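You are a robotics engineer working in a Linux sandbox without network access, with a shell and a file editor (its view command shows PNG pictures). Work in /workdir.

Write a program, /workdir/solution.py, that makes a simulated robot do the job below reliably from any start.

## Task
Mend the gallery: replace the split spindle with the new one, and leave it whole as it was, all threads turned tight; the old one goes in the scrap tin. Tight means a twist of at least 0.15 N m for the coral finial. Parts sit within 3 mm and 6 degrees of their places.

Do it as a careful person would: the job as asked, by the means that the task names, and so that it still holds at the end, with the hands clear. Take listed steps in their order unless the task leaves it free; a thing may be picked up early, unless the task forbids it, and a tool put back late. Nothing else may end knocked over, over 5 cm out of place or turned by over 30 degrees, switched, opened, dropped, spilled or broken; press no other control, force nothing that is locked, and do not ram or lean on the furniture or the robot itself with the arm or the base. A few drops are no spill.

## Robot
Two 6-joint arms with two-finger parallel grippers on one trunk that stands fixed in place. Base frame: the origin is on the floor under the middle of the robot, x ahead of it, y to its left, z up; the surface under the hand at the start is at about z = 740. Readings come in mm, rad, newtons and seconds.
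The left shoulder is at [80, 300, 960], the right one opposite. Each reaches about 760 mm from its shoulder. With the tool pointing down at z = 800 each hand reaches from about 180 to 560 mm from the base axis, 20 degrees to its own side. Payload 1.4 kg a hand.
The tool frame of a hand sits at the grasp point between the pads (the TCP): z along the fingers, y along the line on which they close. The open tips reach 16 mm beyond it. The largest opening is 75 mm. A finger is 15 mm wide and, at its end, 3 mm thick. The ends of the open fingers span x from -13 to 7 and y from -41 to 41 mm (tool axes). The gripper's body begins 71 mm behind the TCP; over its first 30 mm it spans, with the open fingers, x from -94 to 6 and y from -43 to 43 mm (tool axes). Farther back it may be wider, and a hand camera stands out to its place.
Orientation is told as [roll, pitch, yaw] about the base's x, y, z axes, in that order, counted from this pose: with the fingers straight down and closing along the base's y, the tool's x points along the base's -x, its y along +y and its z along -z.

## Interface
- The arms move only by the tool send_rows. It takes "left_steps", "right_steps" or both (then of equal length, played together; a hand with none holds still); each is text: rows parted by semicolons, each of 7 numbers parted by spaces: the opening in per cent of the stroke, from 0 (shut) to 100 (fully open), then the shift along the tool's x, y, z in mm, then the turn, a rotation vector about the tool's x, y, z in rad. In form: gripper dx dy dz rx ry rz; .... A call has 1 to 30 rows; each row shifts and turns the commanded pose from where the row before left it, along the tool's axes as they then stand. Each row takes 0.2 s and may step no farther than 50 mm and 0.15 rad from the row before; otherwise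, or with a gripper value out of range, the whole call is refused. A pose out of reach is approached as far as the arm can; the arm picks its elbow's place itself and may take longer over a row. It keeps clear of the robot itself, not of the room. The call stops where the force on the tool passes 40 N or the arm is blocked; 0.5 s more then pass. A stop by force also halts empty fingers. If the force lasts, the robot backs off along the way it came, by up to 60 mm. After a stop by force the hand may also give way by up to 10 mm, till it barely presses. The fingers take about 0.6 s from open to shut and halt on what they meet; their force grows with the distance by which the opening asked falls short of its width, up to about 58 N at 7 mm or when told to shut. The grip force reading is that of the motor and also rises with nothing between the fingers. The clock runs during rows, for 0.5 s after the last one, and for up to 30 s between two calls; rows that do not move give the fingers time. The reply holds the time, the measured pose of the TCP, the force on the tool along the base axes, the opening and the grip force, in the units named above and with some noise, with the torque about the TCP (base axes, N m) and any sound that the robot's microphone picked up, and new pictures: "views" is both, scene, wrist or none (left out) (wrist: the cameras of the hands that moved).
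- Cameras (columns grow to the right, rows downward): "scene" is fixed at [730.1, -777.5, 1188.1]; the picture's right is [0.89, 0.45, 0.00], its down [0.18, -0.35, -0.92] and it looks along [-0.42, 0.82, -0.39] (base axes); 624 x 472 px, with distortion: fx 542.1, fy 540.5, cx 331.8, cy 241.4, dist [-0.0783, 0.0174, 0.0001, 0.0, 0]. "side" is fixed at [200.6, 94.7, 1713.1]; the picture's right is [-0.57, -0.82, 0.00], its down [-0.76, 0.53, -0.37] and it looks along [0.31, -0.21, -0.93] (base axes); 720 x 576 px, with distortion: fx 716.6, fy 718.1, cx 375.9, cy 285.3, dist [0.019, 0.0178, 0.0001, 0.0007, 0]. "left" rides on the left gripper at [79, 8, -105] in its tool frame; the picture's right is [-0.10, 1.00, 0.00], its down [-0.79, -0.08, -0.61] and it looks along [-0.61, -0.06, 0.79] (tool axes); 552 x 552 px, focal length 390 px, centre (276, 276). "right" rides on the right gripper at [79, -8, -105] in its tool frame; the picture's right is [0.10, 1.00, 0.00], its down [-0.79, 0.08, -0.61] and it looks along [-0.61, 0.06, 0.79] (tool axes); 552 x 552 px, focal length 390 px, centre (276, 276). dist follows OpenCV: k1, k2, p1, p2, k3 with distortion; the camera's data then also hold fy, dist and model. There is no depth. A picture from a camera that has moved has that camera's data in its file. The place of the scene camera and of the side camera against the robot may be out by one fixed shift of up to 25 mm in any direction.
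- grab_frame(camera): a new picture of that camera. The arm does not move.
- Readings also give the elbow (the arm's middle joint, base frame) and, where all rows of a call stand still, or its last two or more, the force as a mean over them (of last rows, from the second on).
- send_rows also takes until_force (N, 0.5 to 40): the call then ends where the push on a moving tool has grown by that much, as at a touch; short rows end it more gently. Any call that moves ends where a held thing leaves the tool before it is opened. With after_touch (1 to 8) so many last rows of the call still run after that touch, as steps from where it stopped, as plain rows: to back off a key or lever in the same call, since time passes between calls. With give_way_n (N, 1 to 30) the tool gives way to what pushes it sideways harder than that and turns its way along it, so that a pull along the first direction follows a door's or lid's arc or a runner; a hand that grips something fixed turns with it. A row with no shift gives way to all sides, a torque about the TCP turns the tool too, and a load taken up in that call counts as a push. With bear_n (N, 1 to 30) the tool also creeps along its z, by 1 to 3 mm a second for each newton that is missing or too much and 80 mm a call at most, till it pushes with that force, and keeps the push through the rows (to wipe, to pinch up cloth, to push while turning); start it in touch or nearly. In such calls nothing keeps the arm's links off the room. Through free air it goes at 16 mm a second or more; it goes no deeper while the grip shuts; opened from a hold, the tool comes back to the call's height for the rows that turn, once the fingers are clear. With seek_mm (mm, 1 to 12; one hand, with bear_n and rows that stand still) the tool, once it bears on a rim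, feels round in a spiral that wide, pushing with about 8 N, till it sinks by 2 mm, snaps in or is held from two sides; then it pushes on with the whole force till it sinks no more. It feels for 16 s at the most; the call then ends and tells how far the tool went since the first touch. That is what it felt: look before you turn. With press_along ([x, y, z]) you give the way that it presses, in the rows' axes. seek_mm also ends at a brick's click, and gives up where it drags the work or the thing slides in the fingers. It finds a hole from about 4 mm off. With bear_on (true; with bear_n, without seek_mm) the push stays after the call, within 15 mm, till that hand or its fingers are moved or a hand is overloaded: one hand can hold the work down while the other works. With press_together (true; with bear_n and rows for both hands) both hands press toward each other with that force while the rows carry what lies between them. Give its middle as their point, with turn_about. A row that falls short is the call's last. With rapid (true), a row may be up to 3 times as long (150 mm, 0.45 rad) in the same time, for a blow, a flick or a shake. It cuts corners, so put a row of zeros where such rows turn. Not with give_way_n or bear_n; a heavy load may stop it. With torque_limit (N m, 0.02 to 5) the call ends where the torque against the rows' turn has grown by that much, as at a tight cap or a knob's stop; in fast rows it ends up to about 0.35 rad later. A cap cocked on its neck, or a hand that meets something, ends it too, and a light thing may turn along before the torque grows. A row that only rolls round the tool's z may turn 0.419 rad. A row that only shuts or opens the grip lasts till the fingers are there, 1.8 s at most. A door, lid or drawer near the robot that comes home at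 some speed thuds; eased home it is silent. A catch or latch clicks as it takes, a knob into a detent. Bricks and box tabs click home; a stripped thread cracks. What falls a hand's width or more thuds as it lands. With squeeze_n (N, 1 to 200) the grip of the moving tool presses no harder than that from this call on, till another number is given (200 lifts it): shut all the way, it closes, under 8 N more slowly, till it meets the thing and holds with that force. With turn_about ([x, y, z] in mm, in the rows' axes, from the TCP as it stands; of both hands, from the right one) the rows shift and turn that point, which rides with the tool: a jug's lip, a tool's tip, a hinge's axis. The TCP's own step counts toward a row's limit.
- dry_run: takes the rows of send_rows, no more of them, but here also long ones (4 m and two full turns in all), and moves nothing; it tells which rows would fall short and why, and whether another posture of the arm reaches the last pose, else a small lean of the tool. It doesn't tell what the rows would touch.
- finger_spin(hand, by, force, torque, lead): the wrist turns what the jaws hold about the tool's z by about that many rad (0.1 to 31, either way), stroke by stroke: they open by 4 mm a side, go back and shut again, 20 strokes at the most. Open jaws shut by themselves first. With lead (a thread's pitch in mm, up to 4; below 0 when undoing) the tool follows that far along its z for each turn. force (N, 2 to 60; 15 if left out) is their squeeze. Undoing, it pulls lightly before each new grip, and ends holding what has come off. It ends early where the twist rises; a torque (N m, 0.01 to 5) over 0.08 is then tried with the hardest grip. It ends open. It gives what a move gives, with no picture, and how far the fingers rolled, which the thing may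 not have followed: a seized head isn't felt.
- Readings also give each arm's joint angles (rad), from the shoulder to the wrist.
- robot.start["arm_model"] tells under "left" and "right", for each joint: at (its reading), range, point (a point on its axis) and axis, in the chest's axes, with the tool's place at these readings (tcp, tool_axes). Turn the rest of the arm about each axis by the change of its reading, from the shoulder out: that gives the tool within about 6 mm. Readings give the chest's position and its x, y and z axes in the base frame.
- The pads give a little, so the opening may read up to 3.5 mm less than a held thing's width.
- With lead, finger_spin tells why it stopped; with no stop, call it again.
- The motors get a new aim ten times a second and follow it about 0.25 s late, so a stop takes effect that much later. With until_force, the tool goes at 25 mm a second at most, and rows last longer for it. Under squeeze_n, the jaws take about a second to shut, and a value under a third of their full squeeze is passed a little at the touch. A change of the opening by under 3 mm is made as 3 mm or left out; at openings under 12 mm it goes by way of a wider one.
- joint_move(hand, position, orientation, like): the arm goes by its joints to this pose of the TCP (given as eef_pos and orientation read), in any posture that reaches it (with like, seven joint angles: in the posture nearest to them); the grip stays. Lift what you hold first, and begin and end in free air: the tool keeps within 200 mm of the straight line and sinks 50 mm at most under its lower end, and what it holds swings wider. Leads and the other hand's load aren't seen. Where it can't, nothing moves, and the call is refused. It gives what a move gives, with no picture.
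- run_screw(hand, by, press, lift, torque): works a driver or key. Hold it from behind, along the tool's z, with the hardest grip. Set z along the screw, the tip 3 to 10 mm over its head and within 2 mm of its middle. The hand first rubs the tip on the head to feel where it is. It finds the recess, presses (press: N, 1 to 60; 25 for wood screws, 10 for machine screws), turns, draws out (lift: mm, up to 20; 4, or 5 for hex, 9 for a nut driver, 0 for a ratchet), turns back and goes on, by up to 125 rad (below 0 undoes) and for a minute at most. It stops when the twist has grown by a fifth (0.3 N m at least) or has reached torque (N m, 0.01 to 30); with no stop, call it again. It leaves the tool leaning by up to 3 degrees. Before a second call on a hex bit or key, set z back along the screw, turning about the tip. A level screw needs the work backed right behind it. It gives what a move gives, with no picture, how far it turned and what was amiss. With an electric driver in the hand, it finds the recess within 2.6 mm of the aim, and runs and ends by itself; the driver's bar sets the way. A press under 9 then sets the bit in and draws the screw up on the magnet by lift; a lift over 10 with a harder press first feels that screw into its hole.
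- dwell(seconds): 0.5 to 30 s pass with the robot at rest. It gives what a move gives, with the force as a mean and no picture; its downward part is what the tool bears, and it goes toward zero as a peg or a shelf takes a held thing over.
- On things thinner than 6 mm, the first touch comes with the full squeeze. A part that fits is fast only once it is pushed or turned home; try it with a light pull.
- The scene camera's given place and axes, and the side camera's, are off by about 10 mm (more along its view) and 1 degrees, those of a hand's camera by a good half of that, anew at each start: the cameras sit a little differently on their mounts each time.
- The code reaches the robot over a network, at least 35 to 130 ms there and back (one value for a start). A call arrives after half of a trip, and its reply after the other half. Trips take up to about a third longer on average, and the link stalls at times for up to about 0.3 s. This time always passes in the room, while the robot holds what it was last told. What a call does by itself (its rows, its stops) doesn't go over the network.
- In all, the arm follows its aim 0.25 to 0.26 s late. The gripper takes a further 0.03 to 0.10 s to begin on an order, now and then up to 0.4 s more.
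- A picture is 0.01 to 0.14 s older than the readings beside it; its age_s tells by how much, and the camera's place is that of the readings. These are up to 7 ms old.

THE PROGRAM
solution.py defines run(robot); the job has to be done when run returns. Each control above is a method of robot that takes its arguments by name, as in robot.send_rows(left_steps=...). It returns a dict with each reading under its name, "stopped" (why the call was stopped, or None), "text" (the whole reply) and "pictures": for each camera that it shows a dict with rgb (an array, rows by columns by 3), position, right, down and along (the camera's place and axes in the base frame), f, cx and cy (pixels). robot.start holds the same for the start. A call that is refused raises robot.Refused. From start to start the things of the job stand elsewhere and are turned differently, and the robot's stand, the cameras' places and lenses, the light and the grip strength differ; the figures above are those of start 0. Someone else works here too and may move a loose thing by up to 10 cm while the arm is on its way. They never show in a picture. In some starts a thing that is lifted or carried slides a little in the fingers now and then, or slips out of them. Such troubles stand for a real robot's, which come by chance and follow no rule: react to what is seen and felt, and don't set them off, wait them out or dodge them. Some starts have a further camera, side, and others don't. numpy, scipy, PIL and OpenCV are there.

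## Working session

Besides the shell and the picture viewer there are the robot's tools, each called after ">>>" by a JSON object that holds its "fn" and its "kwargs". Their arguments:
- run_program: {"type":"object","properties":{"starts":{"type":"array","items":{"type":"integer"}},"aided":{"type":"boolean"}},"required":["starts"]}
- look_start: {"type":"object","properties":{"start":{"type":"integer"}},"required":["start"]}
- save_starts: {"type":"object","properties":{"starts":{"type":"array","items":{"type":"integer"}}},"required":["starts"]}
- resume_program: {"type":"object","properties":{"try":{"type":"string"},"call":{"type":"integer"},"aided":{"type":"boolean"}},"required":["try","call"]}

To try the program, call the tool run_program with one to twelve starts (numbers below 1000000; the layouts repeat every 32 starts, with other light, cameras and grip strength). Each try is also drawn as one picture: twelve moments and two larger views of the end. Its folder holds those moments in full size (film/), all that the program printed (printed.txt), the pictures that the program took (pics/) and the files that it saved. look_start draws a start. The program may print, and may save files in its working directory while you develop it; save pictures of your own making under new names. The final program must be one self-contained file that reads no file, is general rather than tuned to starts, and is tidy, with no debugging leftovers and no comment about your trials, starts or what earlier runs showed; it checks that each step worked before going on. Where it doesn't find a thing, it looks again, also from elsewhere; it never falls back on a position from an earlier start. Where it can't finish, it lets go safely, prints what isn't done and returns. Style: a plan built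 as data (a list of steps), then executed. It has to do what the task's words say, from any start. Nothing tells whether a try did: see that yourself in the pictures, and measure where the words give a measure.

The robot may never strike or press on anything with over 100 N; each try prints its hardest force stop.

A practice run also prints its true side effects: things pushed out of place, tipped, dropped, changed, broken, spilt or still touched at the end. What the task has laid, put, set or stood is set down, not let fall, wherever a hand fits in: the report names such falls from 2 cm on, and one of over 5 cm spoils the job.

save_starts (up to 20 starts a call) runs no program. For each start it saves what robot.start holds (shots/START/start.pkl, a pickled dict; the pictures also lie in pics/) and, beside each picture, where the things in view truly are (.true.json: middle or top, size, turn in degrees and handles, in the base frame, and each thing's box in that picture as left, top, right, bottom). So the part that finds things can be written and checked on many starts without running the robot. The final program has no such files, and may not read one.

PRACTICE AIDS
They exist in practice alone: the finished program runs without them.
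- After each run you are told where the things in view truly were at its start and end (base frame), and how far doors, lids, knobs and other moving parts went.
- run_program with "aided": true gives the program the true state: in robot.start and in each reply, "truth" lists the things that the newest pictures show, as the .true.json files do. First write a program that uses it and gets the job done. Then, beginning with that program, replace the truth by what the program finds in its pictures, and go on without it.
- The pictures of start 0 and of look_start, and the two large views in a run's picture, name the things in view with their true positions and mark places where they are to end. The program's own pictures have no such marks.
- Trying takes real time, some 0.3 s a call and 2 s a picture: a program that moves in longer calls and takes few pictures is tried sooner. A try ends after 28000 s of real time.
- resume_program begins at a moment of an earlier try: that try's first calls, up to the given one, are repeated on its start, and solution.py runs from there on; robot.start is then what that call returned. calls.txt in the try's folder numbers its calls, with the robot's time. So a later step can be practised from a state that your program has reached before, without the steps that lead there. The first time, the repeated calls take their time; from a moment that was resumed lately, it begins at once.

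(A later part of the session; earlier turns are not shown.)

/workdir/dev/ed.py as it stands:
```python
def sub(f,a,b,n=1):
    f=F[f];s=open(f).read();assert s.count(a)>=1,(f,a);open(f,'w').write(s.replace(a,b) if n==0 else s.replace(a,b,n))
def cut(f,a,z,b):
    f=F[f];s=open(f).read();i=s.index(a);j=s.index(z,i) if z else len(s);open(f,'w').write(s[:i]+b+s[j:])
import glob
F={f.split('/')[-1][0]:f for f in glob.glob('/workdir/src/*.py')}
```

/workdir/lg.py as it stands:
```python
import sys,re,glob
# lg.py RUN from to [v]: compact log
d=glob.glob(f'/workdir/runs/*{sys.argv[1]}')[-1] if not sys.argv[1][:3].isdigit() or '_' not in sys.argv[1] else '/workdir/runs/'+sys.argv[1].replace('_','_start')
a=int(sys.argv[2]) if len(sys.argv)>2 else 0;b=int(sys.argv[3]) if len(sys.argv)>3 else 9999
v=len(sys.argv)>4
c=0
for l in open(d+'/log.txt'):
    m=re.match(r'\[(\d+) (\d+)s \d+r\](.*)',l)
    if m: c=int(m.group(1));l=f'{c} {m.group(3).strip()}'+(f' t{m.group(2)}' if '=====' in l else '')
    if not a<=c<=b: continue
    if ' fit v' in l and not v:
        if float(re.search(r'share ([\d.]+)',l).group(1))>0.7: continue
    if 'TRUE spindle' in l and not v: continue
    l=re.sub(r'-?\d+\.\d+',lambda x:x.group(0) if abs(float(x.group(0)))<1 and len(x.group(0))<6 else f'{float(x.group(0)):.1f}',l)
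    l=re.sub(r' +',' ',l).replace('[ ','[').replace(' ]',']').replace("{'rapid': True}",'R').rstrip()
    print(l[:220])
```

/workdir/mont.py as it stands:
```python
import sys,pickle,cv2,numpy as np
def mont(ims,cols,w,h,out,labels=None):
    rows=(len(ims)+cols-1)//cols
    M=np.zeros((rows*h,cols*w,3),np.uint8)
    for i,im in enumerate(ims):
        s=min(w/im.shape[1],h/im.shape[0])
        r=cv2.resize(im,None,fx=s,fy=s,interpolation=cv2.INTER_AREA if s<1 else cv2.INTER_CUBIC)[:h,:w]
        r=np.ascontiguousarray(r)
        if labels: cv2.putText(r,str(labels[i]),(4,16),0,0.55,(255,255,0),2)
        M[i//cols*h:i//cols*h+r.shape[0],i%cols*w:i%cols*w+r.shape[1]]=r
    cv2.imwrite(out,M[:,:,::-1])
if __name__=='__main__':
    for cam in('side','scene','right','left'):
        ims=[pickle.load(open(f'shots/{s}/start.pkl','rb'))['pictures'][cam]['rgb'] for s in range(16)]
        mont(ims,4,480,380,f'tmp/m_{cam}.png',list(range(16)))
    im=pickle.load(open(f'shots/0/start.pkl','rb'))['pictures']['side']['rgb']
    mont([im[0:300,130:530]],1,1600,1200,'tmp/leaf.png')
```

```bash
cd /workdir/dev; PYTHONPATH=. python3 /tmp/e1.py; cd ..; grep -n "def picture" -A12 src/d_arm.py; python3 lg.py 017_193 510 550 | cut -c1-190
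```

```text
200:    def picture(self):
201-        """A picture of the hand's camera, taken with the arm at rest."""
202-        for _ in range(3):
203-            view = View(self.robot.grab_frame(camera=self.side)['pictures'][self.side])
204-            before, now = self.chain.forward(self.joints), view.place @ self.read_mount
205-            if norm((now - before)[:3, 3]) < 2:
206-                break
207-            log('  moving', norm((now - before)[:3, 3]))
208-            self.take_readings(self.robot.dwell(seconds=0.5))
209-        return view
210-
211-    def in_the_way(self):
212-        """The hands and what they hold, in the camera's frame."""
510 confirm cap [0.01 0.04 113.5 0.04 -0.1 0.02]
510 ===== 14 put_on ['left collar'] real 1726 t846
511 r travel<use 20 pad [288.9 -473.9 296.9] err [0.83 0.18 -0.41] F [-0.3 -0.6 0.8] [0. -0.03 -0.02] op 74.8 0.1
512 l travel<take 15 pad [-137.3 -81.3 76.3] err [-2.6 0.51 -2.6] F [-0.2 -0.4 0.4] [-0.03 0.03 0.05] op 37.3 0.2
513 confirm left collar [-136.9 -80.9 39.7 -0.08 0.13 -89.5]
514 l take<fetch 11 pad [-136.9 -80.8 50.8] err [-2.1 0.64 0.94] F [-1. -1.6 5.9] [0.05 -0.08 -0.01] op 37.0 0.0
515 confirm left collar [-136.8 -80.7 39.9 0.05 -0.1 -89.5]
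516 l take<fetch 10 pad [-135.7 -80.1 51.1] err [-1.6 1.0 1.6] F [0. -0.7 5.5] [0.01 -0.08 -0.03] op 37.0 0.0
517 confirm left collar [-136.9 -80.8 40. 0.18 -0.28 -89.5]
518 l take<fetch 10 pad [-135.6 -80.7 51.2] err [-1.8 0.97 2.1] F [-1.1 -1.2 6.7] [0.05 -0.09 -0.02] op 37.0 0.0
519 confirm left collar [-136.9 -80.7 40.1 0.32 -0.45 -89.5]
520 l take<fetch 1 pad [-135.6 -81.1 51.4] err [-1.8 0.83 2.2] F [0.8 -1. 6.5] [-0.1 0.05 0.05] op 21.9 58.3 {'squeeze_n': 200}
521 l take<fetch 8 pad [-135.0 -80.3 74.5] err [-0.06 1.0 -0.73] F [0.2 -0.5 0.1] [0.03 0.04 0.02] op 21.9 59.3
522 TRUE brass collar [-136. -80. 67.] tilt 0 yaw -89.0
522 load left collar [-134.6 -80.4 61.4 1.4 -2.8 -89.4] lean 2.8
523 l travel<bring 20 pad [-141.0 1.1 165.3] err [-1.4 0.87 -1.3] F [-0.7 -0.8 0.] [0.01 0.01 0.] op 21.9 59.0
524 TRUE brass collar [-144. 1. 158.] tilt 2 yaw -29.0
524 load left collar [-141.5 1.1 151.4 -4.7 3.2 -29.9] lean 5.6
525 l enter<put_on 13 pad [-141.7 0.76 150.4] err [-1.2 1.2 4.0] F [0. -1.1 7.1] [-0.03 0.01 0.04] op 21.9 58.2
525 dab [0. 0.] [-141.2 1.2 137.0]
526 TRUE brass collar [-144. -1. 143.] tilt 3 yaw -29.0
526 fit v224 brass 1 share 0.66 n 115 off [0.03 0.06 0.17 -0.37 -0.52 0.02]
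526 load left collar [-141.6 0.72 136.8 0.45 -0.15 -30.2] lean 0.5
527 l press_home<put_on 6 pad [-142.0 0.12 149.8] err [-1.7 0.54 17.1] F [-0.9 1. 16.4] [-0.02 -0.06 0.04] op 21.9 58.2
528 fit v225 brass 1 share 0.64 n 115 off [0.02 -0.07 0.02 -0.16 -0.14 0.02]
528 load left collar [-141.4 0.72 136.4 0.75 -0.58 -30.1] lean 0.9
528 press 0 lack 13.4
529 l press_home<put_on 27 pad [-141.6 -0.19 150.2] err [-1.3 0.15 17.6] F [-1.9 0.6 16.4] [-0.03 -0.05 -0.03] op 21.9 58.7
530 fit v226 brass 1 share 0.65 n 115 off [0.08 -0.07 -0.16 -0.08 0.14 0.01]
530 load left collar [-141.3 0.21 136.6 0.72 -0.79 -29.6] lean 1.1
530 press 3 lack 13.6
531 l press_home<put_on 27 pad [-141.8 0.11 150.3] err [-1.5 0.33 17.8] F [-1.3 0. 16.3] [-0.02 -0.02 0.] op 21.9 58.5
532 fit v227 brass 1 share 0.64 n 114 off [-0.19 -0.03 0.41 -0.31 -0.58 0.02]
532 load left collar [-141.1 0.66 136.4 1.3 -0.5 -29.7] lean 1.4
532 press 5 lack 13.4
533 l press_home<put_on 27 pad [-142.0 -0.23 150.3] err [-1.5 0.1 17.4] F [-1.4 0. 14.7] [0.02 -0.06 0.01] op 21.9 58.5
534 fit v228 brass 1 share 0.64 n 114 off [-0.05 -0.05 0.05 -0.2 0.15 0.02]
534 load left collar [-141.2 0.57 136.4 0.83 -0.27 -29.6] lean 0.9
534 press 7 lack 13.4
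534 TROUBLE the left collar will not go down ['attempt', 'put_on', 'press_home']
537 l recover<attempt 11 pad [-143.1 1.2 174.5] err [-1.2 1.2 -0.84] F [0.3 -0.9 -1.5] [-0.01 0. 0.01] op 21.9 58.5 {'squeeze_n': 200}
538 l travel<bring 9 pad [-141.8 0.45 164.9] err [-1.1 0.83 -3.1] F [-0.1 0.3 0.1] [-0.01 0. -0.04] op 21.9 59.0
539 TRUE brass collar [-143. -0. 157.] tilt 3 yaw -28.0
539 load left collar [-140.9 1.8 149.6 0.49 0.38 -29.4] lean 0.6
540 l enter<put_on 12 pad [-142.6 0.28 150.7] err [-1.6 1. 3.3] F [0.5 -0.3 7.1] [0.02 -0.04 -0.01] op 21.9 58.4
540 dab [0. 0.] [-141.6 0.91 136.3]
541 TRUE brass collar [-143. -1. 143.] tilt 3 yaw -29.0
541 fit v230 brass 1 share 0.67 n 113 off [0.34 -0.15 -0.48 -0.12 0.23 0.03]
541 load left collar [-141.5 0.35 136.5 -0.39 0.12 -30.0] lean 0.4
542 l press_home<put_on 6 pad [-142.5 0.21 149.9] err [-1.8 0.54 16.9] F [-1. 0.4 16.6] [-0.05 -0.08 -0.02] op 21.9 58.6
543 fit v231 brass 1 share 0.68 n 113 off [0.08 0.08 0.01 -0.31 -0.41 0.01]
543 load left collar [-141.3 0.57 136.0 0.94 -0.77 -30.] lean 1.2
543 press 0 lack 13.0
544 l press_home<put_on 27 pad [-141.7 -0.61 150.2] err [-1.1 -0.27 17.2] F [-1.1 0.6 14.6] [-0.03 -0.05 0.03] op 21.9 58.6
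545 fit v232 brass 1 share 0.65 n 107 off [-0.23 -0.07 0.28 0.16 0.16 0.]
545 load left collar [-140.8 0.12 135.9 0.27 -0.93 -29.9] lean 1.0
545 press 3 lack 12.9
546 l press_home<put_on 27 pad [-142.4 -0.19 150.5] err [-1.6 0.24 17.2] F [-1.1 0.3 13.3] [-0.03 -0.06 0.01] op 21.9 58.2
547 fit v233 brass 1 share 0.66 n 112 off [-0.13 0.02 0.3 -0.01 -0.39 -0.]
547 load left collar [-140.9 0.54 135.6 0.89 -1.1 -29.7] lean 1.4
547 press 5 lack 12.6
548 l press_home<put_on 27 pad [-142.4 -0.31 150.4] err [-1.4 0.21 16.8] F [-1.7 0.2 14.] [-0.03 -0.06 0.] op 21.9 58.8
549 fit v234 brass 1 share 0.70 n 113 off [0.1 -0.05 -0.13 -0.05 0. 0.01]
549 load left collar [-140.9 0.47 135.7 0.87 -0.91 -29.8] lean 1.2
549 press 7 lack 12.7
549 TROUBLE the left collar will not go down ['attempt', 'put_on', 'press_home']
```

```bash
cd /workdir; cat ov.py; python3 ov.py 017_start193 "[221,222,223,224,226,228]" 3 450 "(176,176,200)" 2>&1 | tail -3; grep "TRUE.*\(dresser\|strip\)" runs/017_start193/log.txt | tail -8
```

```text
import sys,pickle,cv2,glob,numpy as np
from mont import mont
# ov.py RUN "[ids]" cols size [crop half] [raw]
def get(run,i,crop=0,raw=False,at=None):
    run=glob.glob(f'runs/{run}')[0];F=[]
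    try:
        with open(run+'/fits.pkl','rb') as o:
            while 1: F.append(pickle.load(o))
    except (EOFError,FileNotFoundError): pass
    sc=4 if crop else 2
    im=cv2.resize(cv2.imread(f'{run}/v{i:03d}.png')[:,:,::-1],None,fx=sc,fy=sc,interpolation=cv2.INTER_CUBIC);c=np.array([276,276])
    for j,k,xy in F:
        if j==i and not raw:
            for p in xy: cv2.circle(im,tuple((((p+.5)*sc-.5)*16).astype(int)),16,[(0,0,255),(255,0,0),(0,255,0),(255,0,255)][k%4],-1,cv2.LINE_AA,4)
    if crop: x,y=np.clip(c-crop,0,552-2*crop)*sc;im=im[y:y+2*crop*sc,x:x+2*crop*sc]
    return im[::-1,::-1]
if __name__=='__main__':
    ids=list(eval(sys.argv[2]));crop=int(sys.argv[5]) if len(sys.argv)>5 else 0
    runs=sys.argv[1].split(',')
    mont([get(r,i,crop,len(sys.argv)>6) for r in runs for i in ids],int(sys.argv[3]),int(sys.argv[4]),int(sys.argv[4]),'tmp/pm.png',[f'{r[9:]}:{i}' for r in runs for i in ids])
    ids=list(eval(sys.argv[2]));crop=int(sys.argv[5]) if len(sys.argv)>5 else 0
                                     ~~~^^^^^^^^^^^^^
ValueError: invalid literal for int() with base 10: '(176,176,200)'
[259 506s 972r]   TRUE oak capping strip [  -6. -153.   12.] tilt 0 yaw 1.0
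[437 766s 1562r]   TRUE oak capping strip [  -6. -156.   12.] tilt 0 yaw 1.0
[454 791s 1621r]   TRUE oak capping strip [  -7. -158.   34.] tilt 0 yaw 1.0
[457 800s 1633r]   TRUE oak capping strip [ -6.  -0. 161.] tilt 4 yaw 0.0
[472 813s 1657r]   TRUE oak capping strip [ -7.  -1. 150.] tilt 1 yaw 0.0
[494 833s 1689r]   TRUE oak capping strip [ -0.  -0. 134.] tilt 1 yaw 0.0
[502 839s 1703r]   TRUE oak capping strip [ -1.   1. 119.] tilt 1 yaw 0.0
[594 1019s 2383r]   TRUE dresser gallery [  1. -35.  70.] tilt 0 yaw 0.0
```

```bash
cd /workdir; python3 ov.py 017_start193 "[221,222,223,224,226,228]" 3 450 100
```

```text
(no output)
```

View /workdir/tmp/pm.png

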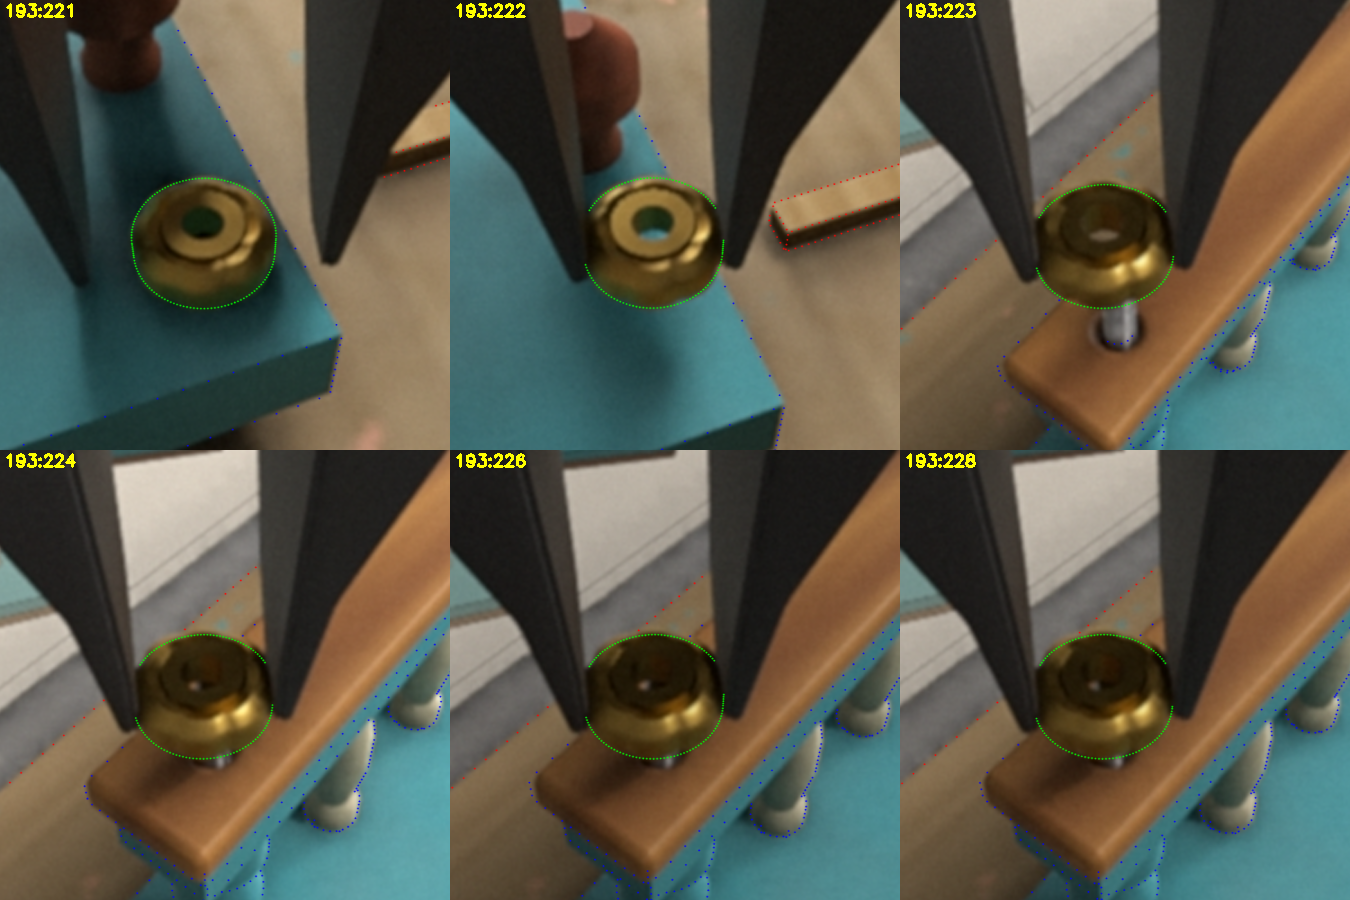

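```bash
cd /workdir; grep -n "=====\|TROUBLE" runs/017_start194/log.txt | cut -c1-150 | tail -14; python3 lg.py 017_194 0 9999 | awk '/===== 12/{p=1} p' | head -100 | cut -c1-175
```

```text
414:[245 434s 869r] ===== 6 take_off ['left collar', [(-135, -75, 40), (-85, -75, 40), (-200, -72, 0), (-200, -140, 0), (-265, -140, 0), (135, -75, 40
465:[282 476s 953r] ===== 7 take_off ['cap', [(0, -150, 8)]] real 953
509:[304 509s 1008r] ===== 8 take_off ['rail', [(0, -150, 17)]] real 1008
562:[334 549s 1104r] ===== 9 find_tin [] real 1104
569:[337 559s 1119r] ===== 10 scrap ['split spindle'] real 1119
623:[362 599s 1199r] ===== 11 put_on ['new spindle'] real 1199
727:[411 676s 1392r] ===== 12 put_on ['rail'] real 1392
847:[476 766s 1689r] TROUBLE the rail will not go down ['attempt', 'put_on', 'press_home']
851:[481 778s 1716r] TROUBLE the hand cannot put the rail there ['attempt', 'put_on', 'bring', 'best_of']
853:[484 781s 1725r] TROUBLE the hand cannot put the rail there ['attempt', 'put_on', 'bring', 'best_of']
855:[487 785s 1736r] TROUBLE the hand cannot put the rail there ['attempt', 'put_on', 'bring', 'best_of']
880:[497 797s 1782r] TROUBLE the rail does not sit in the fingers ['attempt', 'give_up', 'set_down', 'check_load']
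883:[500 804s 1803r] TROUBLE stopped in row 11 (right hand): the held thing left the tool; the commanded pose is now the measured one ['attempt', 'rec
886:[504 811s 1818r] ===== end real 1818 cpu 72
411 ===== 12 put_on ['rail'] real 1392 t676
412 r travel<views_of 16 pad [18.1 -222.3 202.8] err [-2.4 -2.4 -6.4] F [-0.2 0.1 0.9] [0.05 0.01 0.03] op 75.0 0.1
413 spot rail [-2.4 -152.0 17.4 0.1 -0.17 -0.77] 1.0
414 r travel<take 19 pad [-5.7 -156.2 45.6] err [-3.3 -4.1 -7.8] F [-0.6 -0.2 -0.4] [0. 0.08 -0.01] op 35.9 0.0
415 moving 0.7
417 moving 0.8
419 moving 0.8
420 confirm rail [-2.5 -152.1 17.9 0.01 0.11 -0.68]
421 r take<fetch 10 pad [-4.2 -154.9 24.1] err [-1.8 -2.8 -7.4] F [-1.6 -0.5 1.] [-0.02 0. 0.] op 35.9 0.1
422 moving 0.9
424 moving 0.8
426 moving 0.7
427 confirm rail [-2.5 -152.0 17.8 0.03 0.15 -0.79]
428 r take<fetch 10 pad [-3.9 -153.6 25.8] err [-1.9 -2.5 -7.3] F [0.4 -1. 0.7] [0. 0.03 0.05] op 35.9 0.1
429 confirm rail [-2.5 -152.1 17.9 0.01 0.06 -0.78]
430 r take<fetch 10 pad [-3.2 -153.9 27.3] err [-1.7 -3.2 -7.8] F [-0.9 -0.4 0.5] [-0.01 -0.04 -0.03] op 35.9 0.1
431 confirm rail [-2.5 -152.0 18.0 -0. 0.12 -0.76]
432 r take<fetch 10 pad [-3.9 -152.3 30.2] err [-2.6 -2.3 -6.7] F [-0.5 -0.3 -0.2] [0.02 0. -0.05] op 35.9 0.0
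433 confirm rail [-2.5 -151.9 17.9 0. 0.18 -0.75]
434 r take<fetch 1 pad [-4.5 -152.8 29.9] err [-3.1 -2.7 -6.9] F [-0.2 -0.9 1.8] [0.05 -0.05 0.02] op 21.5 47.4 {'squeeze_n': 200}
435 r take<fetch 7 pad [-6.9 -154.3 50.6] err [-4.5 -2.4 -5.8] F [0.7 0.3 -0.7] [0.01 -0.03 -0.02] op 21.5 46.6
436 TRUE gallery rail [-4. -154. 44.] tilt 0 yaw -1.0
436 load rail [-4.2 -154.3 38.7 0.17 0.06 -0.74] lean 0.2
437 r travel<bring 19 pad [-4.7 -1.6 158.4] err [-2.5 -1.4 -7.7] F [0.7 -1.2 -1.2] [0. -0.06 0.01] op 21.5 46.8
438 l travel<views_of 19 pad [-201.3 -30.7 235.4] err [0.66 -1.4 -0.12] F [-0.5 0.2 -1.] [0.01 0. 0.] op 74.9 0.0
439 TRUE gallery rail [-3. -2. 152.] tilt 1 yaw 0.0
440 own [-2.8 -2.8 144.7 -0.72 0.1 0.14]
441 load rail [-2.4 -2.6 144.8 -0.71 0.21 0.06] lean 0.7
442 r enter<put_on 12 pad [-3.9 -1.9 148.3] err [-1.3 -1.8 2.4] F [-0.2 0.2 1.9] [-0.29 0.01 -0.06] op 21.5 47.3
442 dab [0. 0.] [-1.3 -1.6 135.4]
443 TRUE gallery rail [-1. -2. 144.] tilt 1 yaw -1.0
443 moving 0.6
445 moving 0.7
447 moving 0.7
448 fit v184 teal 3 share 0.65 n 128 off [-0.06 0.07 -0.52 0.01 0.71 0.2]
448 own [-0.54 -2.2 136.4 0.45 -0.77 -0.7]
449 load rail [0.29 -2.2 136.4 0.41 -1.9 -0.69] lean 2.0
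450 r press_home<put_on 14 pad [-4.1 -1.1 131.2] err [-1.1 -1.2 22.7] F [-0.8 1. 13.9] [-0.17 0.03 0.03] op 21.5 46.8
451 TRUE gallery rail [-1. -1. 128.] tilt 8 yaw -1.0
451 moving 0.8
453 fit v187 teal 3 share 0.67 n 145 off [-0.08 0.04 -0.35 0.15 3.4 0.82]
453 own [0.28 -0.45 120.2 1.8 -4.1 -1.0]
454 load rail [2.8 -0.55 120.7 1.7 -9.1 -0.74] lean 9.3
454 press 0 lack 42.9
456 r press_home<put_on 36 pad [-4.9 0.24 131.2] err [-0.32 0.06 22.9] F [-1.3 -0.9 11.] [-0.07 0.11 0.06] op 21.7 47.5
457 TRUE gallery rail [-1. 1. 127.] tilt 8 yaw 0.0
457 own [2.1 0.44 120.5 1.8 -7.3 -0.1]
458 load rail [-0.16 0.41 120.9 1.8 -8.1 -0.24] lean 8.3
458 press 3 lack 40.7
460 r press_home<put_on 37 pad [-5.2 0.67 130.8] err [-2.9 0.55 23.5] F [-2.6 -2.6 12.3] [-0.01 0.08 0.24] op 21.7 47.8
461 moving 0.8
463 moving 0.7
465 moving 0.8
466 own [0.93 0.91 120.5 1.1 -7.6 0.01]
467 load rail [-0.16 0.93 120.8 1.1 -8.1 -0.13] lean 8.2
467 press 5 lack 40.6
469 r press_home<put_on 37 pad [-5.1 0.82 130.5] err [-2.0 0.74 23.4] F [-3.8 -4.1 12.1] [0.03 0.1 0.2] op 21.7 46.9
470 moving 0.8
472 moving 0.8
474 moving 0.8
475 own [-2.5 1.1 120.1 1.8 -7.8 0.14]
476 load rail [-1.7 1.2 120.2 1.9 -7.3 0.15] lean 7.6
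476 press 7 lack 38.2
476 TROUBLE the rail will not go down ['attempt', 'put_on', 'press_home']
478 r recover<attempt 13 pad [-4.2 -1.2 144.8] err [0.57 -1.9 -19.7] F [0.8 2.4 -5.6] [-0.11 -0.1 -0.18] op 21.7 47.6 {'squeeze_n': 200}
480 l recover<attempt 1 pad [-200.6 -30.4 234.6] err [-0.01 -1.9 1.1] F [0.2 -0.3 -0.3] [-0.05 -0.01 0.] op 74.9 0.1 {'squeeze_n': 200}
481 l travel<use 20 pad [-532.5 -192.1 302.2] err [0.59 -1.8 -0.64] F [1.1 0. -0.4] [0. 0.01 -0.02] op 74.9 0.0
481 TROUBLE the hand cannot put the rail there ['attempt', 'put_on', 'bring', 'best_of']
483 r recover<attempt 4 pad [-5.6 -3.0 148.4] err [-1.3 -1.2 -22.2] F [0.7 0.7 -6.5] [0.11 -0.07 -0.2] op 21.7 47.6 {'squeeze_n': 200}
484 TROUBLE the hand cannot put the rail there ['attempt', 'put_on', 'bring', 'best_of']
486 r recover<attempt 5 pad [-7.5 -4.4 150.8] err [-1.8 -1.3 -22.8] F [0.4 -0.1 -6.2] [0.29 -0.09 -0.13] op 21.7 47.2 {'squeeze_n': 200}
487 TROUBLE the hand cannot put the rail there ['attempt', 'put_on', 'bring', 'best_of']
487 GIVE UP
489 r recover<attempt 4 pad [-7.4 -4.7 151.8] err [-0.14 -0.5 -23.8] F [0.1 0.4 -6.8] [0.33 -0.08 -0.1] op 21.7 47.8 {'squeeze_n': 200}
491 !! send_rows None ['heard: thud']
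491 r travel<bring 16 pad [-12.1 -75.4 101.7] err [-10.1 73.4 48.1] F [-1.7 -10.1 24.7] [0.37 0.45 -1.0] op 22.4 51.7
492 TRUE gallery rail [-9. -67. 107.] tilt 13 yaw -10.0
492 TRUE coral finial [-131. -360. -597.] tilt 136 yaw 173.0
492 TRUE coral finial [-80. -111. 57.] tilt 0 yaw 27.0
492 TRUE dresser gallery [-2. -57. 70.] tilt 0 yaw 8.0
492 moving 1.1
494 moving 1.0
496 TRUE gallery rail [-10. -68. 105.] tilt 13 yaw -11.0
496 moving 1.2
497 fit v201 teal 8 share 0.19 n 505 off [3.2 -2.0 -1.2 0.23 0.7 -0.18]
497 fit v201 wood 11 share 0.42 n 260 off [0.48 -2.6 1.5 0.3 0.11 -0.85]
497 fit v201 teal 8 share 0.13 n 547 off [2.3 31.4 2.4 -6.6 -0.51 -0.48]
497 fit v201 wood 11 share 0.60 n 203 off [1.3 4.5 5.2 -1.2 0.92 -2.5]
497 TROUBLE the rail does not sit in the fingers ['attempt', 'give_up', 'set_down', 'check_load']
499 r recover<attempt 1 pad [-16.2 -104.5 70.7] err [-12.8 44.6 16.7] F [5. 1.2 4.7] [-0.02 0.24 -0.64] op 35.9 15.6 {'squeeze_n': 200}
500 !! send_rows stopped in row 11 (right hand): the held thing left the tool; the commanded pose is now the measured one ['heard: thud', 'stopped in row 11 (right hand): the 
500 TROUBLE stopped in row 11 (right hand): the held thing left the tool; the commanded pose is now the measured one ['attempt', 'recover', 'sd', 'go']
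502 r recover<attempt 1 pad [-9.8 -98.4 100.2] err [2.1 0.87 -1.1] F [-0.1 0.3 0.6] [0.04 -0.01 0.01] op 39.1 0.2 {'squeeze_n': 200}
504 r travel<use 18 pad [206.0 -187.3 298.6] err [0.98 -0.31 0.33] F [-0.5 -0.6 0.2] [0.01 0. 0.01] op 39.1 0.0
504 ===== end real 1818 cpu 72 t811
```

```bash
cd /workdir; python3 lg.py 017_194 439 458 v | grep "fit v" | cut -c1-110; python3 ov.py 017_start194 "[180,181,184,185,189,190]" 3 480
```

```text
439 fit v179 teal 8 share 0.92 n 384 off [-0.88 -1. -0.3 -0.03 -0.28 0.2]
439 fit v179 wood 11 share 0.91 n 249 off [0.07 -0.53 0.64 0.03 -0.03 -0.01]
440 fit v180 teal 8 share 0.98 n 86 off [0.5 -0.12 -0.79 0.09 0.14 0.19]
440 fit v180 wood 11 share 0.92 n 204 off [0.59 0.08 0.35 0.02 0.1 -0.03]
440 fit v180 teal 3 share 0.73 n 186 off [0.11 0.09 0.94 0.05 0.45 -0.06]
441 fit v181 teal 8 share 0.92 n 375 off [0.09 -0.31 -0.36 -0.07 -0.06 0.06]
441 fit v181 wood 11 share 0.87 n 261 off [0.13 -0.15 0.37 0.01 -0.01 0.]
441 fit v181 teal 3 share 0.93 n 263 off [0.42 -0.18 -0.1 0.02 -0.11 0.08]
448 fit v184 teal 8 share 0.98 n 86 off [-0.25 -0.54 0.76 0.11 -0.02 -0.]
448 fit v184 wood 11 share 0.94 n 195 off [-0.43 0.17 0.96 0.04 -0.05 -0.03]
448 fit v184 teal 3 share 0.65 n 128 off [-0.06 0.07 -0.52 0.01 0.71 0.2]
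449 fit v185 teal 8 share 0.92 n 346 off [0.07 -0.25 -0.37 -0.07 -0.05 0.04]
449 fit v185 wood 11 share 0.91 n 297 off [0.01 -0.03 0.43 0.02 0.01 0.01]
449 fit v185 teal 3 share 0.90 n 225 off [0.59 0.01 0.01 -0.03 1.1 0.]
453 fit v187 teal 8 share 0.98 n 88 off [0.27 0.16 1.1 -0.05 -0.06 0.04]
453 fit v187 wood 11 share 0.94 n 177 off [0.22 0.19 0.67 -0.02 -0.06 0.04]
453 fit v187 teal 3 share 0.67 n 145 off [-0.08 0.04 -0.35 0.15 3.4 0.82]
454 fit v188 teal 8 share 0.87 n 313 off [0.01 -0.41 -0.82 -0.1 0. 0.06]
454 fit v188 wood 11 share 0.91 n 294 off [0.21 0.04 0.48 0.03 0. -0.01]
454 fit v188 teal 3 share 0.89 n 178 off [1.4 0.07 -0.28 -0.2 5.0 -0.3]
457 fit v189 teal 8 share 0.98 n 89 off [-0.46 0.09 0.95 -0.04 -0.12 -0.07]
457 fit v189 wood 11 share 0.93 n 206 off [-0.44 0.2 0.77 0.02 -0.08 -0.11]
457 fit v189 teal 3 share 0.84 n 282 off [-0.17 -0.02 -0.4 -0.25 7.5 -0.52]
458 fit v190 teal 8 share 0.90 n 295 off [0.01 -0.21 -0.81 -0.09 -0.02 0.05]
458 fit v190 wood 11 share 0.92 n 294 off [0.24 0.06 0.47 0.04 -0. -0.02]
458 fit v190 teal 3 share 0.91 n 202 off [-2.4 0.02 0.39 0.07 0.8 0.11]
```

View /workdir/tmp/pm.png

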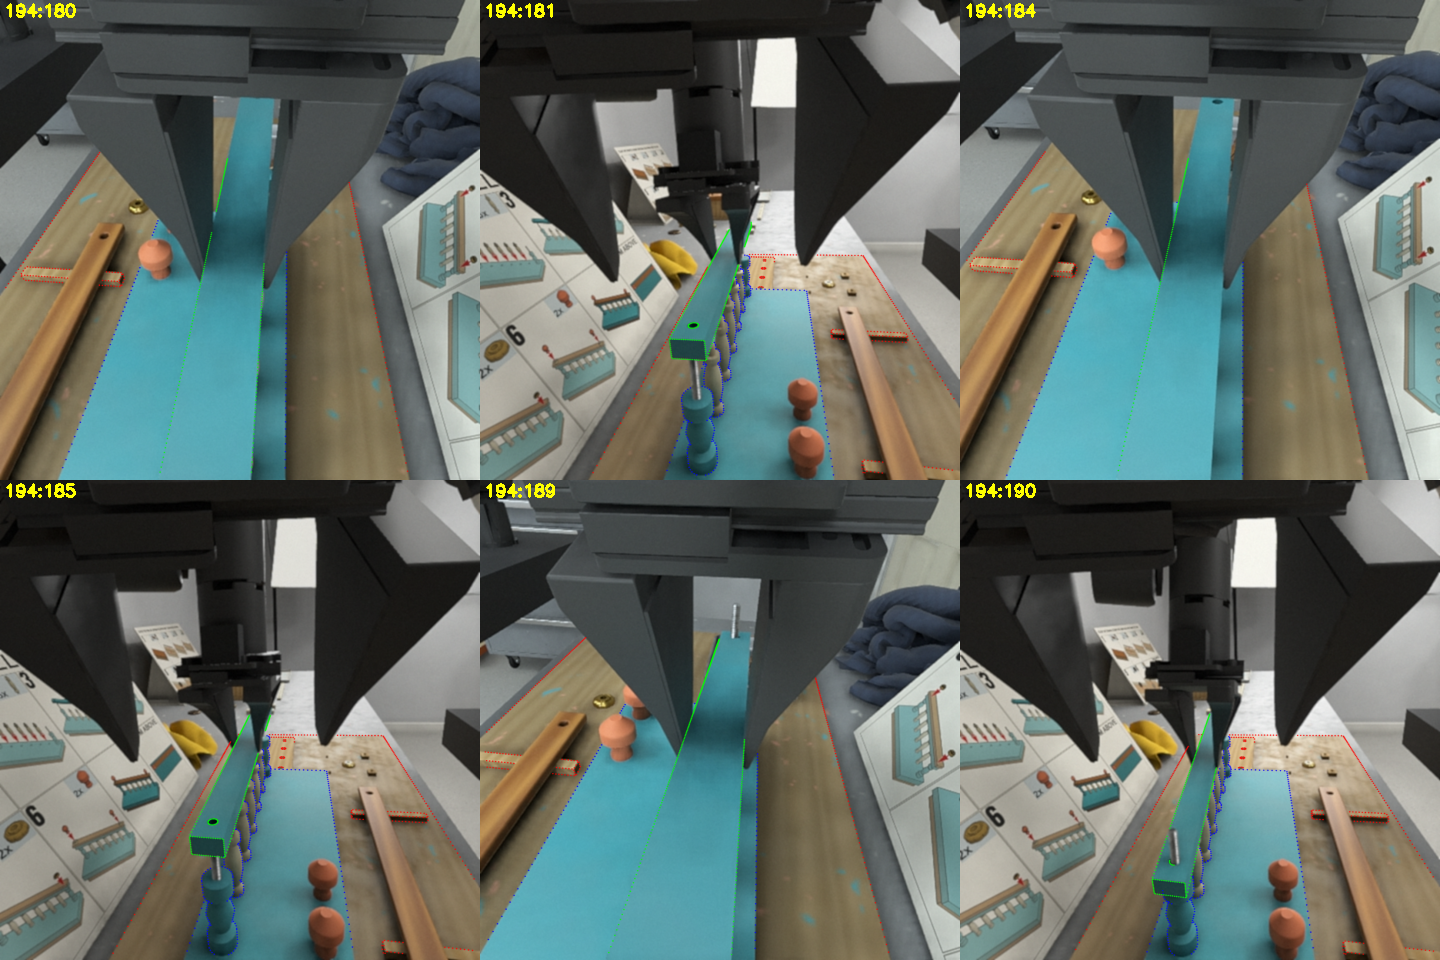

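```bash
cd /workdir; python3 lg.py 017_196 0 9999 | grep -v moving | awk '/===== 10/{p=1} p' | head -105 | cut -c1-165
```

```text
324 ===== 10 scrap ['split spindle'] real 1130 t565
325 l travel<take 21 pad [-38.1 -1.5 134.2] err [6.8 -1.5 2.2] F [0.9 -1.6 -0.4] [0. 0.02 0.06] op 30.2 0.0
328 confirm split spindle [-45.0 1.2 29.4 -0.04 -0.04 0.]
329 l take<scrap 13 pad [-42.3 -1.9 72.2] err [2.7 -1.9 0.15] F [-0.5 -0.4 1.1] [0. 0. -0.03] op 30.2 0.1
330 fit v135 wood 11 share 0.00 n 0 off None
330 confirm split spindle [-44.9 1.3 29.6 -0.16 -0.01 0.]
331 l take<scrap 10 pad [-42.6 -1.0 72.6] err [3.2 -1.9 0.69] F [0.7 0.2 1.1] [-0.02 -0.01 -0.03] op 30.2 0.0
332 fit v136 wood 11 share 0.00 n 0 off None
332 confirm split spindle [-44.9 1.1 29.7 -0.13 -0.01 0.]
333 l take<scrap 10 pad [-42.8 -0.67 72.5] err [3.6 -1.9 0.83] F [-0.7 0. 0.4] [0.04 -0.02 0.03] op 30.2 0.0
334 fit v137 wood 11 share 0.00 n 0 off None
334 confirm split spindle [-44.9 1.2 29.6 -0.1 -0.03 0.]
335 l take<scrap 10 pad [-43.4 -0.12 72.2] err [3.7 -1.5 0.8] F [0.2 0.2 1.5] [0.01 0.03 0.02] op 30.2 0.1
336 fit v138 wood 11 share 0.00 n 0 off None
336 confirm split spindle [-44.9 1.1 29.8 -0.17 -0.01 0.]
337 l take<scrap 1 pad [-44.1 0.1 72.0] err [3.0 -1.3 0.84] F [-0.2 0. -0.6] [0. 0. 0.] op 14.0 34.8 {'squeeze_n': 200}
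338 l take<scrap 8 pad [-40.4 -3.0 98.6] err [4.6 -3.0 1.6] F [0.1 0.1 -1.4] [0. -0.01 0.] op 14.0 34.7
339 TRUE split spindle [-42. -1. 96.] tilt 1 yaw 0.0
339 fit v139 wood 11 share 0.00 n 0 off None
339 load split spindle [-41.7 -0.12 55.8 0.85 0.36 0.05] lean 0.9
340 l travel<lay_down 26 pad [-301.4 16.1 65.7] err [3.8 -1.9 0.31] F [-0.5 -0.2 -0.2] [0.04 0.02 0.03] op 13.8 34.3
341 TRUE split spindle [-300. 16. 63.] tilt 60 yaw -60.0
341 fit v140 teal 7 share 0.00 n 0 off None
341 load split spindle [-332.9 -1.7 43.4 -53.0 31.0 -54.2] lean 59.1
342 fit v141 teal 7 share 0.00 n 0 off None
342 confirm tin [-301.4 20.4 -1.6 -0.02 0.89 0.06]
343 l lay_down<scrap 9 pad [-302.1 16.4 29.] err [3.0 -1.6 1.6] F [-0.1 -0.3 -0.6] [0.01 0.02 0.02] op 13.8 34.3
344 l lay_down<scrap 5 pad [-298.3 19.0 22.1] err [3.2 -1.1 4.4] F [-0.9 -0.3 3.1] [-0.04 0.06 0.] op 14.4 11.8 {'squeeze_n': 9}
345 l lay_down<scrap 9 pad [-294.0 18.2 84.5] err [4.2 -0.79 2.5] F [-0.9 0.1 0.7] [-0.02 0. 0.02] op 30.4 0.0 {'squeeze_n': 200}
346 TRUE split spindle [-300. 16. 12.] tilt 90 yaw -60.0
346 spot split spindle [-336.9 -5.2 11.2 -23.4 87.5 22.9] 0.9
346 ===== 11 put_on ['new spindle'] real 1196 t602
347 l travel<use 16 pad [-269.5 38.3 299.4] err [3.5 -2.5 2.5] F [0. -1. -1.8] [-0.01 0.02 0.01] op 30.4 0.0
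348 r travel<take 24 pad [266.9 -18.7 107.7] err [1.7 1.3 1.8] F [2.4 1.1 0.1] [0. 0. -0.01] op 30.4 0.1
354 fit v145 teal 7 share 0.00 n 0 off None
354 fit v145 wood 11 share 0.56 n 272 off [2.3 5.0 8.6 -1.5 -1.2 0.45]
354 fit v145 cream 1 share 0.08 n 235 off [2.3 -8.1 -0.15 0.08 0.02 0.01]
354 confirm new spindle [267.8 -27.9 3.7 0.22 -0.44 0.01]
354 TROUBLE the new spindle is not where it should be ['attempt', 'put_on', 'fetch', 'take', 'confirm']
356 r recover<attempt 1 pad [272.8 -24.2 115.8] err [2.3 -0.55 2.6] F [0.5 0.1 -0.1] [0.02 0.02 -0.02] op 39.2 0.0 {'squeeze_n': 200}
358 r travel<views_of 11 pad [224.8 -92.2 138.2] err [-0.2 -0.01 -2.0] F [0.4 0.2 0.5] [-0.02 -0.01 0.03] op 75.0 0.1
364 fit v148 teal 7 share 0.15 n 133 off [-13.6 4.5 0.83 -0.67 -1.9 -0.42]
364 fit v148 wood 11 share 0.49 n 387 off [2.3 -0.33 -4.1 -0.59 -0.31 0.46]
364 fit v148 teal 7 share 0.22 n 121 off [-21.3 7.8 -3.8 -2.4 -3.1 2.5]
364 fit v148 wood 11 share 0.44 n 378 off [9.4 13.5 -2.7 -3.5 0.05 0.45]
364 fit v148 cream 1 share 0.18 n 215 off [2.4 3.7 0.19 -1.1 0.75 -0.02]
364 fit v148 cream 1 share 0.49 n 198 off [1.9 3.9 -0.05 -0.86 3.7 -0.03]
364 fit v148 cream 1 share 0.47 n 205 off [0.27 0.76 0.18 0.51 -0.15 0.8]
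364 fit v148 cream 1 share 0.33 n 155 off [2.4 2.1 0.17 0.31 -0.28 -0.5]
364 fit v148 cream 1 share 0.33 n 154 off [1.1 2.1 0.13 0.43 -0.61 -1.9]
364 fit v148 cream 1 share 0.35 n 157 off [2.5 1.0 0.09 0.09 -0.14 2.4]
364 fit v148 cream 1 share 0.43 n 86 off [0.03 -1.5 -0.04 0.33 -1.6 -1.6]
364 fit v148 cream 1 share 0.27 n 140 off [-3.0 -2.6 -0.24 1.8 -2.7 1.4]
364 fit v148 cream 1 share 0.44 n 91 off [-3.0 -1.3 -0.17 0.31 -0.83 0.25]
364 fit v148 cream 1 share 0.34 n 156 off [2.5 1.0 0.09 0.01 0.16 3.0]
364 fit v148 cream 1 share 0.38 n 129 off [-1.5 -0.32 -0.03 0.88 -4.5 3.]
364 fit v148 cream 1 share 0.27 n 140 off [-3.1 -2.6 -0.24 1.7 -2.6 1.4]
364 spot new spindle [220.1 -29.2 12.5 0.29 0.32 -0.02] 0.7
365 r travel<take 11 pad [219.6 -27.1 116.8] err [-0.72 2.4 2.2] F [-0.5 -0.6 0.1] [-0.01 0.05 -0.02] op 30.4 0.1
371 fit v151 teal 7 share 0.14 n 199 off [0.25 -6.9 -2.4 1.5 -0.44 0.15]
371 fit v151 wood 11 share 0.58 n 238 off [0.54 1.9 2.4 -1.2 -0.32 0.14]
371 fit v151 teal 7 share 0.12 n 179 off [-32.5 6.6 19.0 -3.6 -2.6 -3.8]
371 fit v151 wood 11 share 0.62 n 227 off [-0.03 -5.1 3.6 -0.97 -0.41 -0.16]
371 confirm new spindle [217.9 -32.3 12.3 0.55 -0.46 -0.07]
372 r take<fetch 13 pad [218.3 -34.4 52.7] err [0.78 -1.7 -1.5] F [0.5 0.3 0.6] [0. -0.01 -0.01] op 30.4 0.1
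378 fit v154 teal 7 share 0.15 n 205 off [5.9 -9.0 -1.9 1.9 0.36 1.7]
378 fit v154 wood 11 share 0.48 n 299 off [0.13 3.0 3.3 0.14 0.55 0.15]
378 fit v154 teal 7 share 0.15 n 176 off [-38.9 13.3 31.6 -5.8 -0.71 -3.2]
378 fit v154 wood 11 share 0.40 n 307 off [1.7 1.1 0.15 -2.8 -1.8 -0.08]
378 confirm new spindle [219.6 -34.2 10.5 0.01 -0.2 -0.1]
379 r take<fetch 1 pad [218.7 -33.1 51.3] err [1.1 -1.3 -1.5] F [-0.8 -0.7 0.7] [-0.01 0.01 0.03] op 13.6 32.4 {'squeeze_n': 200}
380 r take<fetch 8 pad [220.6 -34.9 76.3] err [1.1 -0.69 -1.2] F [0. -0.3 -1.4] [0.01 -0.02 0.03] op 13.6 32.8
386 fit v157 teal 7 share 0.19 n 186 off [-45.4 16.3 33.1 -5.2 -2.6 -1.7]
386 fit v157 wood 11 share 0.37 n 393 off [2.0 -4.3 5.8 -0.76 -2.1 0.68]
386 fit v157 teal 7 share 0.19 n 195 off [-39.8 10.2 26.5 -6.5 -1.2 -1.4]
386 fit v157 wood 11 share 0.32 n 366 off [0.75 -1.1 3.7 -0.96 -0.78 -0.68]
386 load new spindle [221.1 -35.7 35.1 1.3 -0.72 -0.7] lean 1.5
387 r travel<bring 24 pad [-44.3 1.2 95.9] err [0.85 -0.75 0.4] F [0.3 0.4 0.4] [0.03 -0.01 -0.04] op 13.6 32.2
393 fit v160 teal 7 share 0.62 n 579 off [8.9 7.2 -13.0 -0.67 -0.13 0.74]
393 fit v160 cream 1 share 0.58 n 247 off [-1.3 0.27 1.9 -0.01 3.3 0.]
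393 load new spindle [-37.1 15.2 50.6 -3.5 -0.46 15.3] lean 3.5
394 r enter<put_on 14 pad [-42.4 8.9 83.7] err [2.4 9.1 9.7] F [0.8 0.3 1.6] [0.01 -0.05 -0.05] op 13.6 32.0
394 dab [0. 0.] [-42.6 11.2 43.0]
395 r enter<put_on 6 pad [-42.2 7.5 95.0] err [2.6 7.7 6.1] F [1.4 1.8 -0.2] [0.03 -0.04 0.] op 13.6 31.9
401 fit v163 teal 7 share 0.59 n 613 off [-2.4 0.33 -1.8 -0.4 0.01 0.53]
401 fit v163 cream 1 share 0.38 n 235 off [-1.8 0.04 1.7 0.26 1.6 -0.34]
401 TROUBLE the new spindle does not sit in the fingers ['attempt', 'put_on', 'enter', 'check_load']
403 r recover<attempt 8 pad [-41.6 7.5 117.1] err [2.3 -0.61 -1.1] F [0.2 0.5 0.1] [-0.03 -0.04 0.] op 13.6 32.6 {'squeeze_n': 200}
405 r travel<bring 9 pad [-44.3 2.7 98.5] err [0.49 2.9 2.7] F [0.8 0.8 -0.6] [-0.05 0.01 -0.03] op 13.6 32.3
411 fit v166 teal 7 share 0.56 n 608 off [-0.28 1.1 0.38 -0.48 0.18 0.]
411 fit v166 cream 1 share 0.40 n 250 off [-0.53 0.03 0.59 0.22 3.4 -0.3]
411 TROUBLE the new spindle does not sit in the fingers ['attempt', 'put_on', 'enter', 'check_load']
413 r recover<attempt 9 pad [-41.8 2.7 122.5] err [2.1 0.24 -0.97] F [0.3 -0.3 0.1] [0.04 -0.02 0.01] op 13.6 32.3 {'squeeze_n': 200}
415 r travel<bring 9 pad [-43.8 -0.93 93.8] err [1.1 -0.59 -1.9] F [-0.1 0.3 -0.5] [-0.02 0. 0.01] op 13.6 32.1
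421 fit v169 teal 7 share 0.58 n 599 off [-0.48 -1.6 -0.13 -0.09 -0.07 0.05]
421 load new spindle [-45.9 -1.2 52.7 -0.65 0.26 15.1] lean 0.7
422 r enter<put_on 12 pad [-45.9 2.6 80.3] err [-1.0 3.0 6.5] F [-0.9 -0.8 1.9] [-0.06 0.06 -0.04] op 13.6 31.9
422 dab [0. 0.] [-46.3 3.7 39.6]
423 r enter<put_on 6 pad [-44.1 -0.85 87.3] err [0.73 -0.36 -1.4] F [-0.1 0.4 -1.2] [0.02 0. 0.02] op 13.6 31.4
429 fit v172 teal 7 share 0.59 n 588 off [-0.91 -1.1 -0.75 -0.15 -0.17 0.03]
429 load new spindle [-45.5 -0.88 46.1 -0.96 0.2 15.2] lean 1.0
430 r enter<put_on 12 pad [-44.8 -2.6 72.1] err [-0.41 -1.4 -1.6] F [0. 0.8 0.5] [0.01 0. 0.01] op 13.6 32.3
430 dab [0. 0.] [-45.0 -2.0 31.4]
436 fit v175 teal 7 share 0.57 n 537 off [0.11 0.05 -0.57 -0.05 0.47 0.29]
436 fit v175 wood 11 share 0.00 n 0 off None
```

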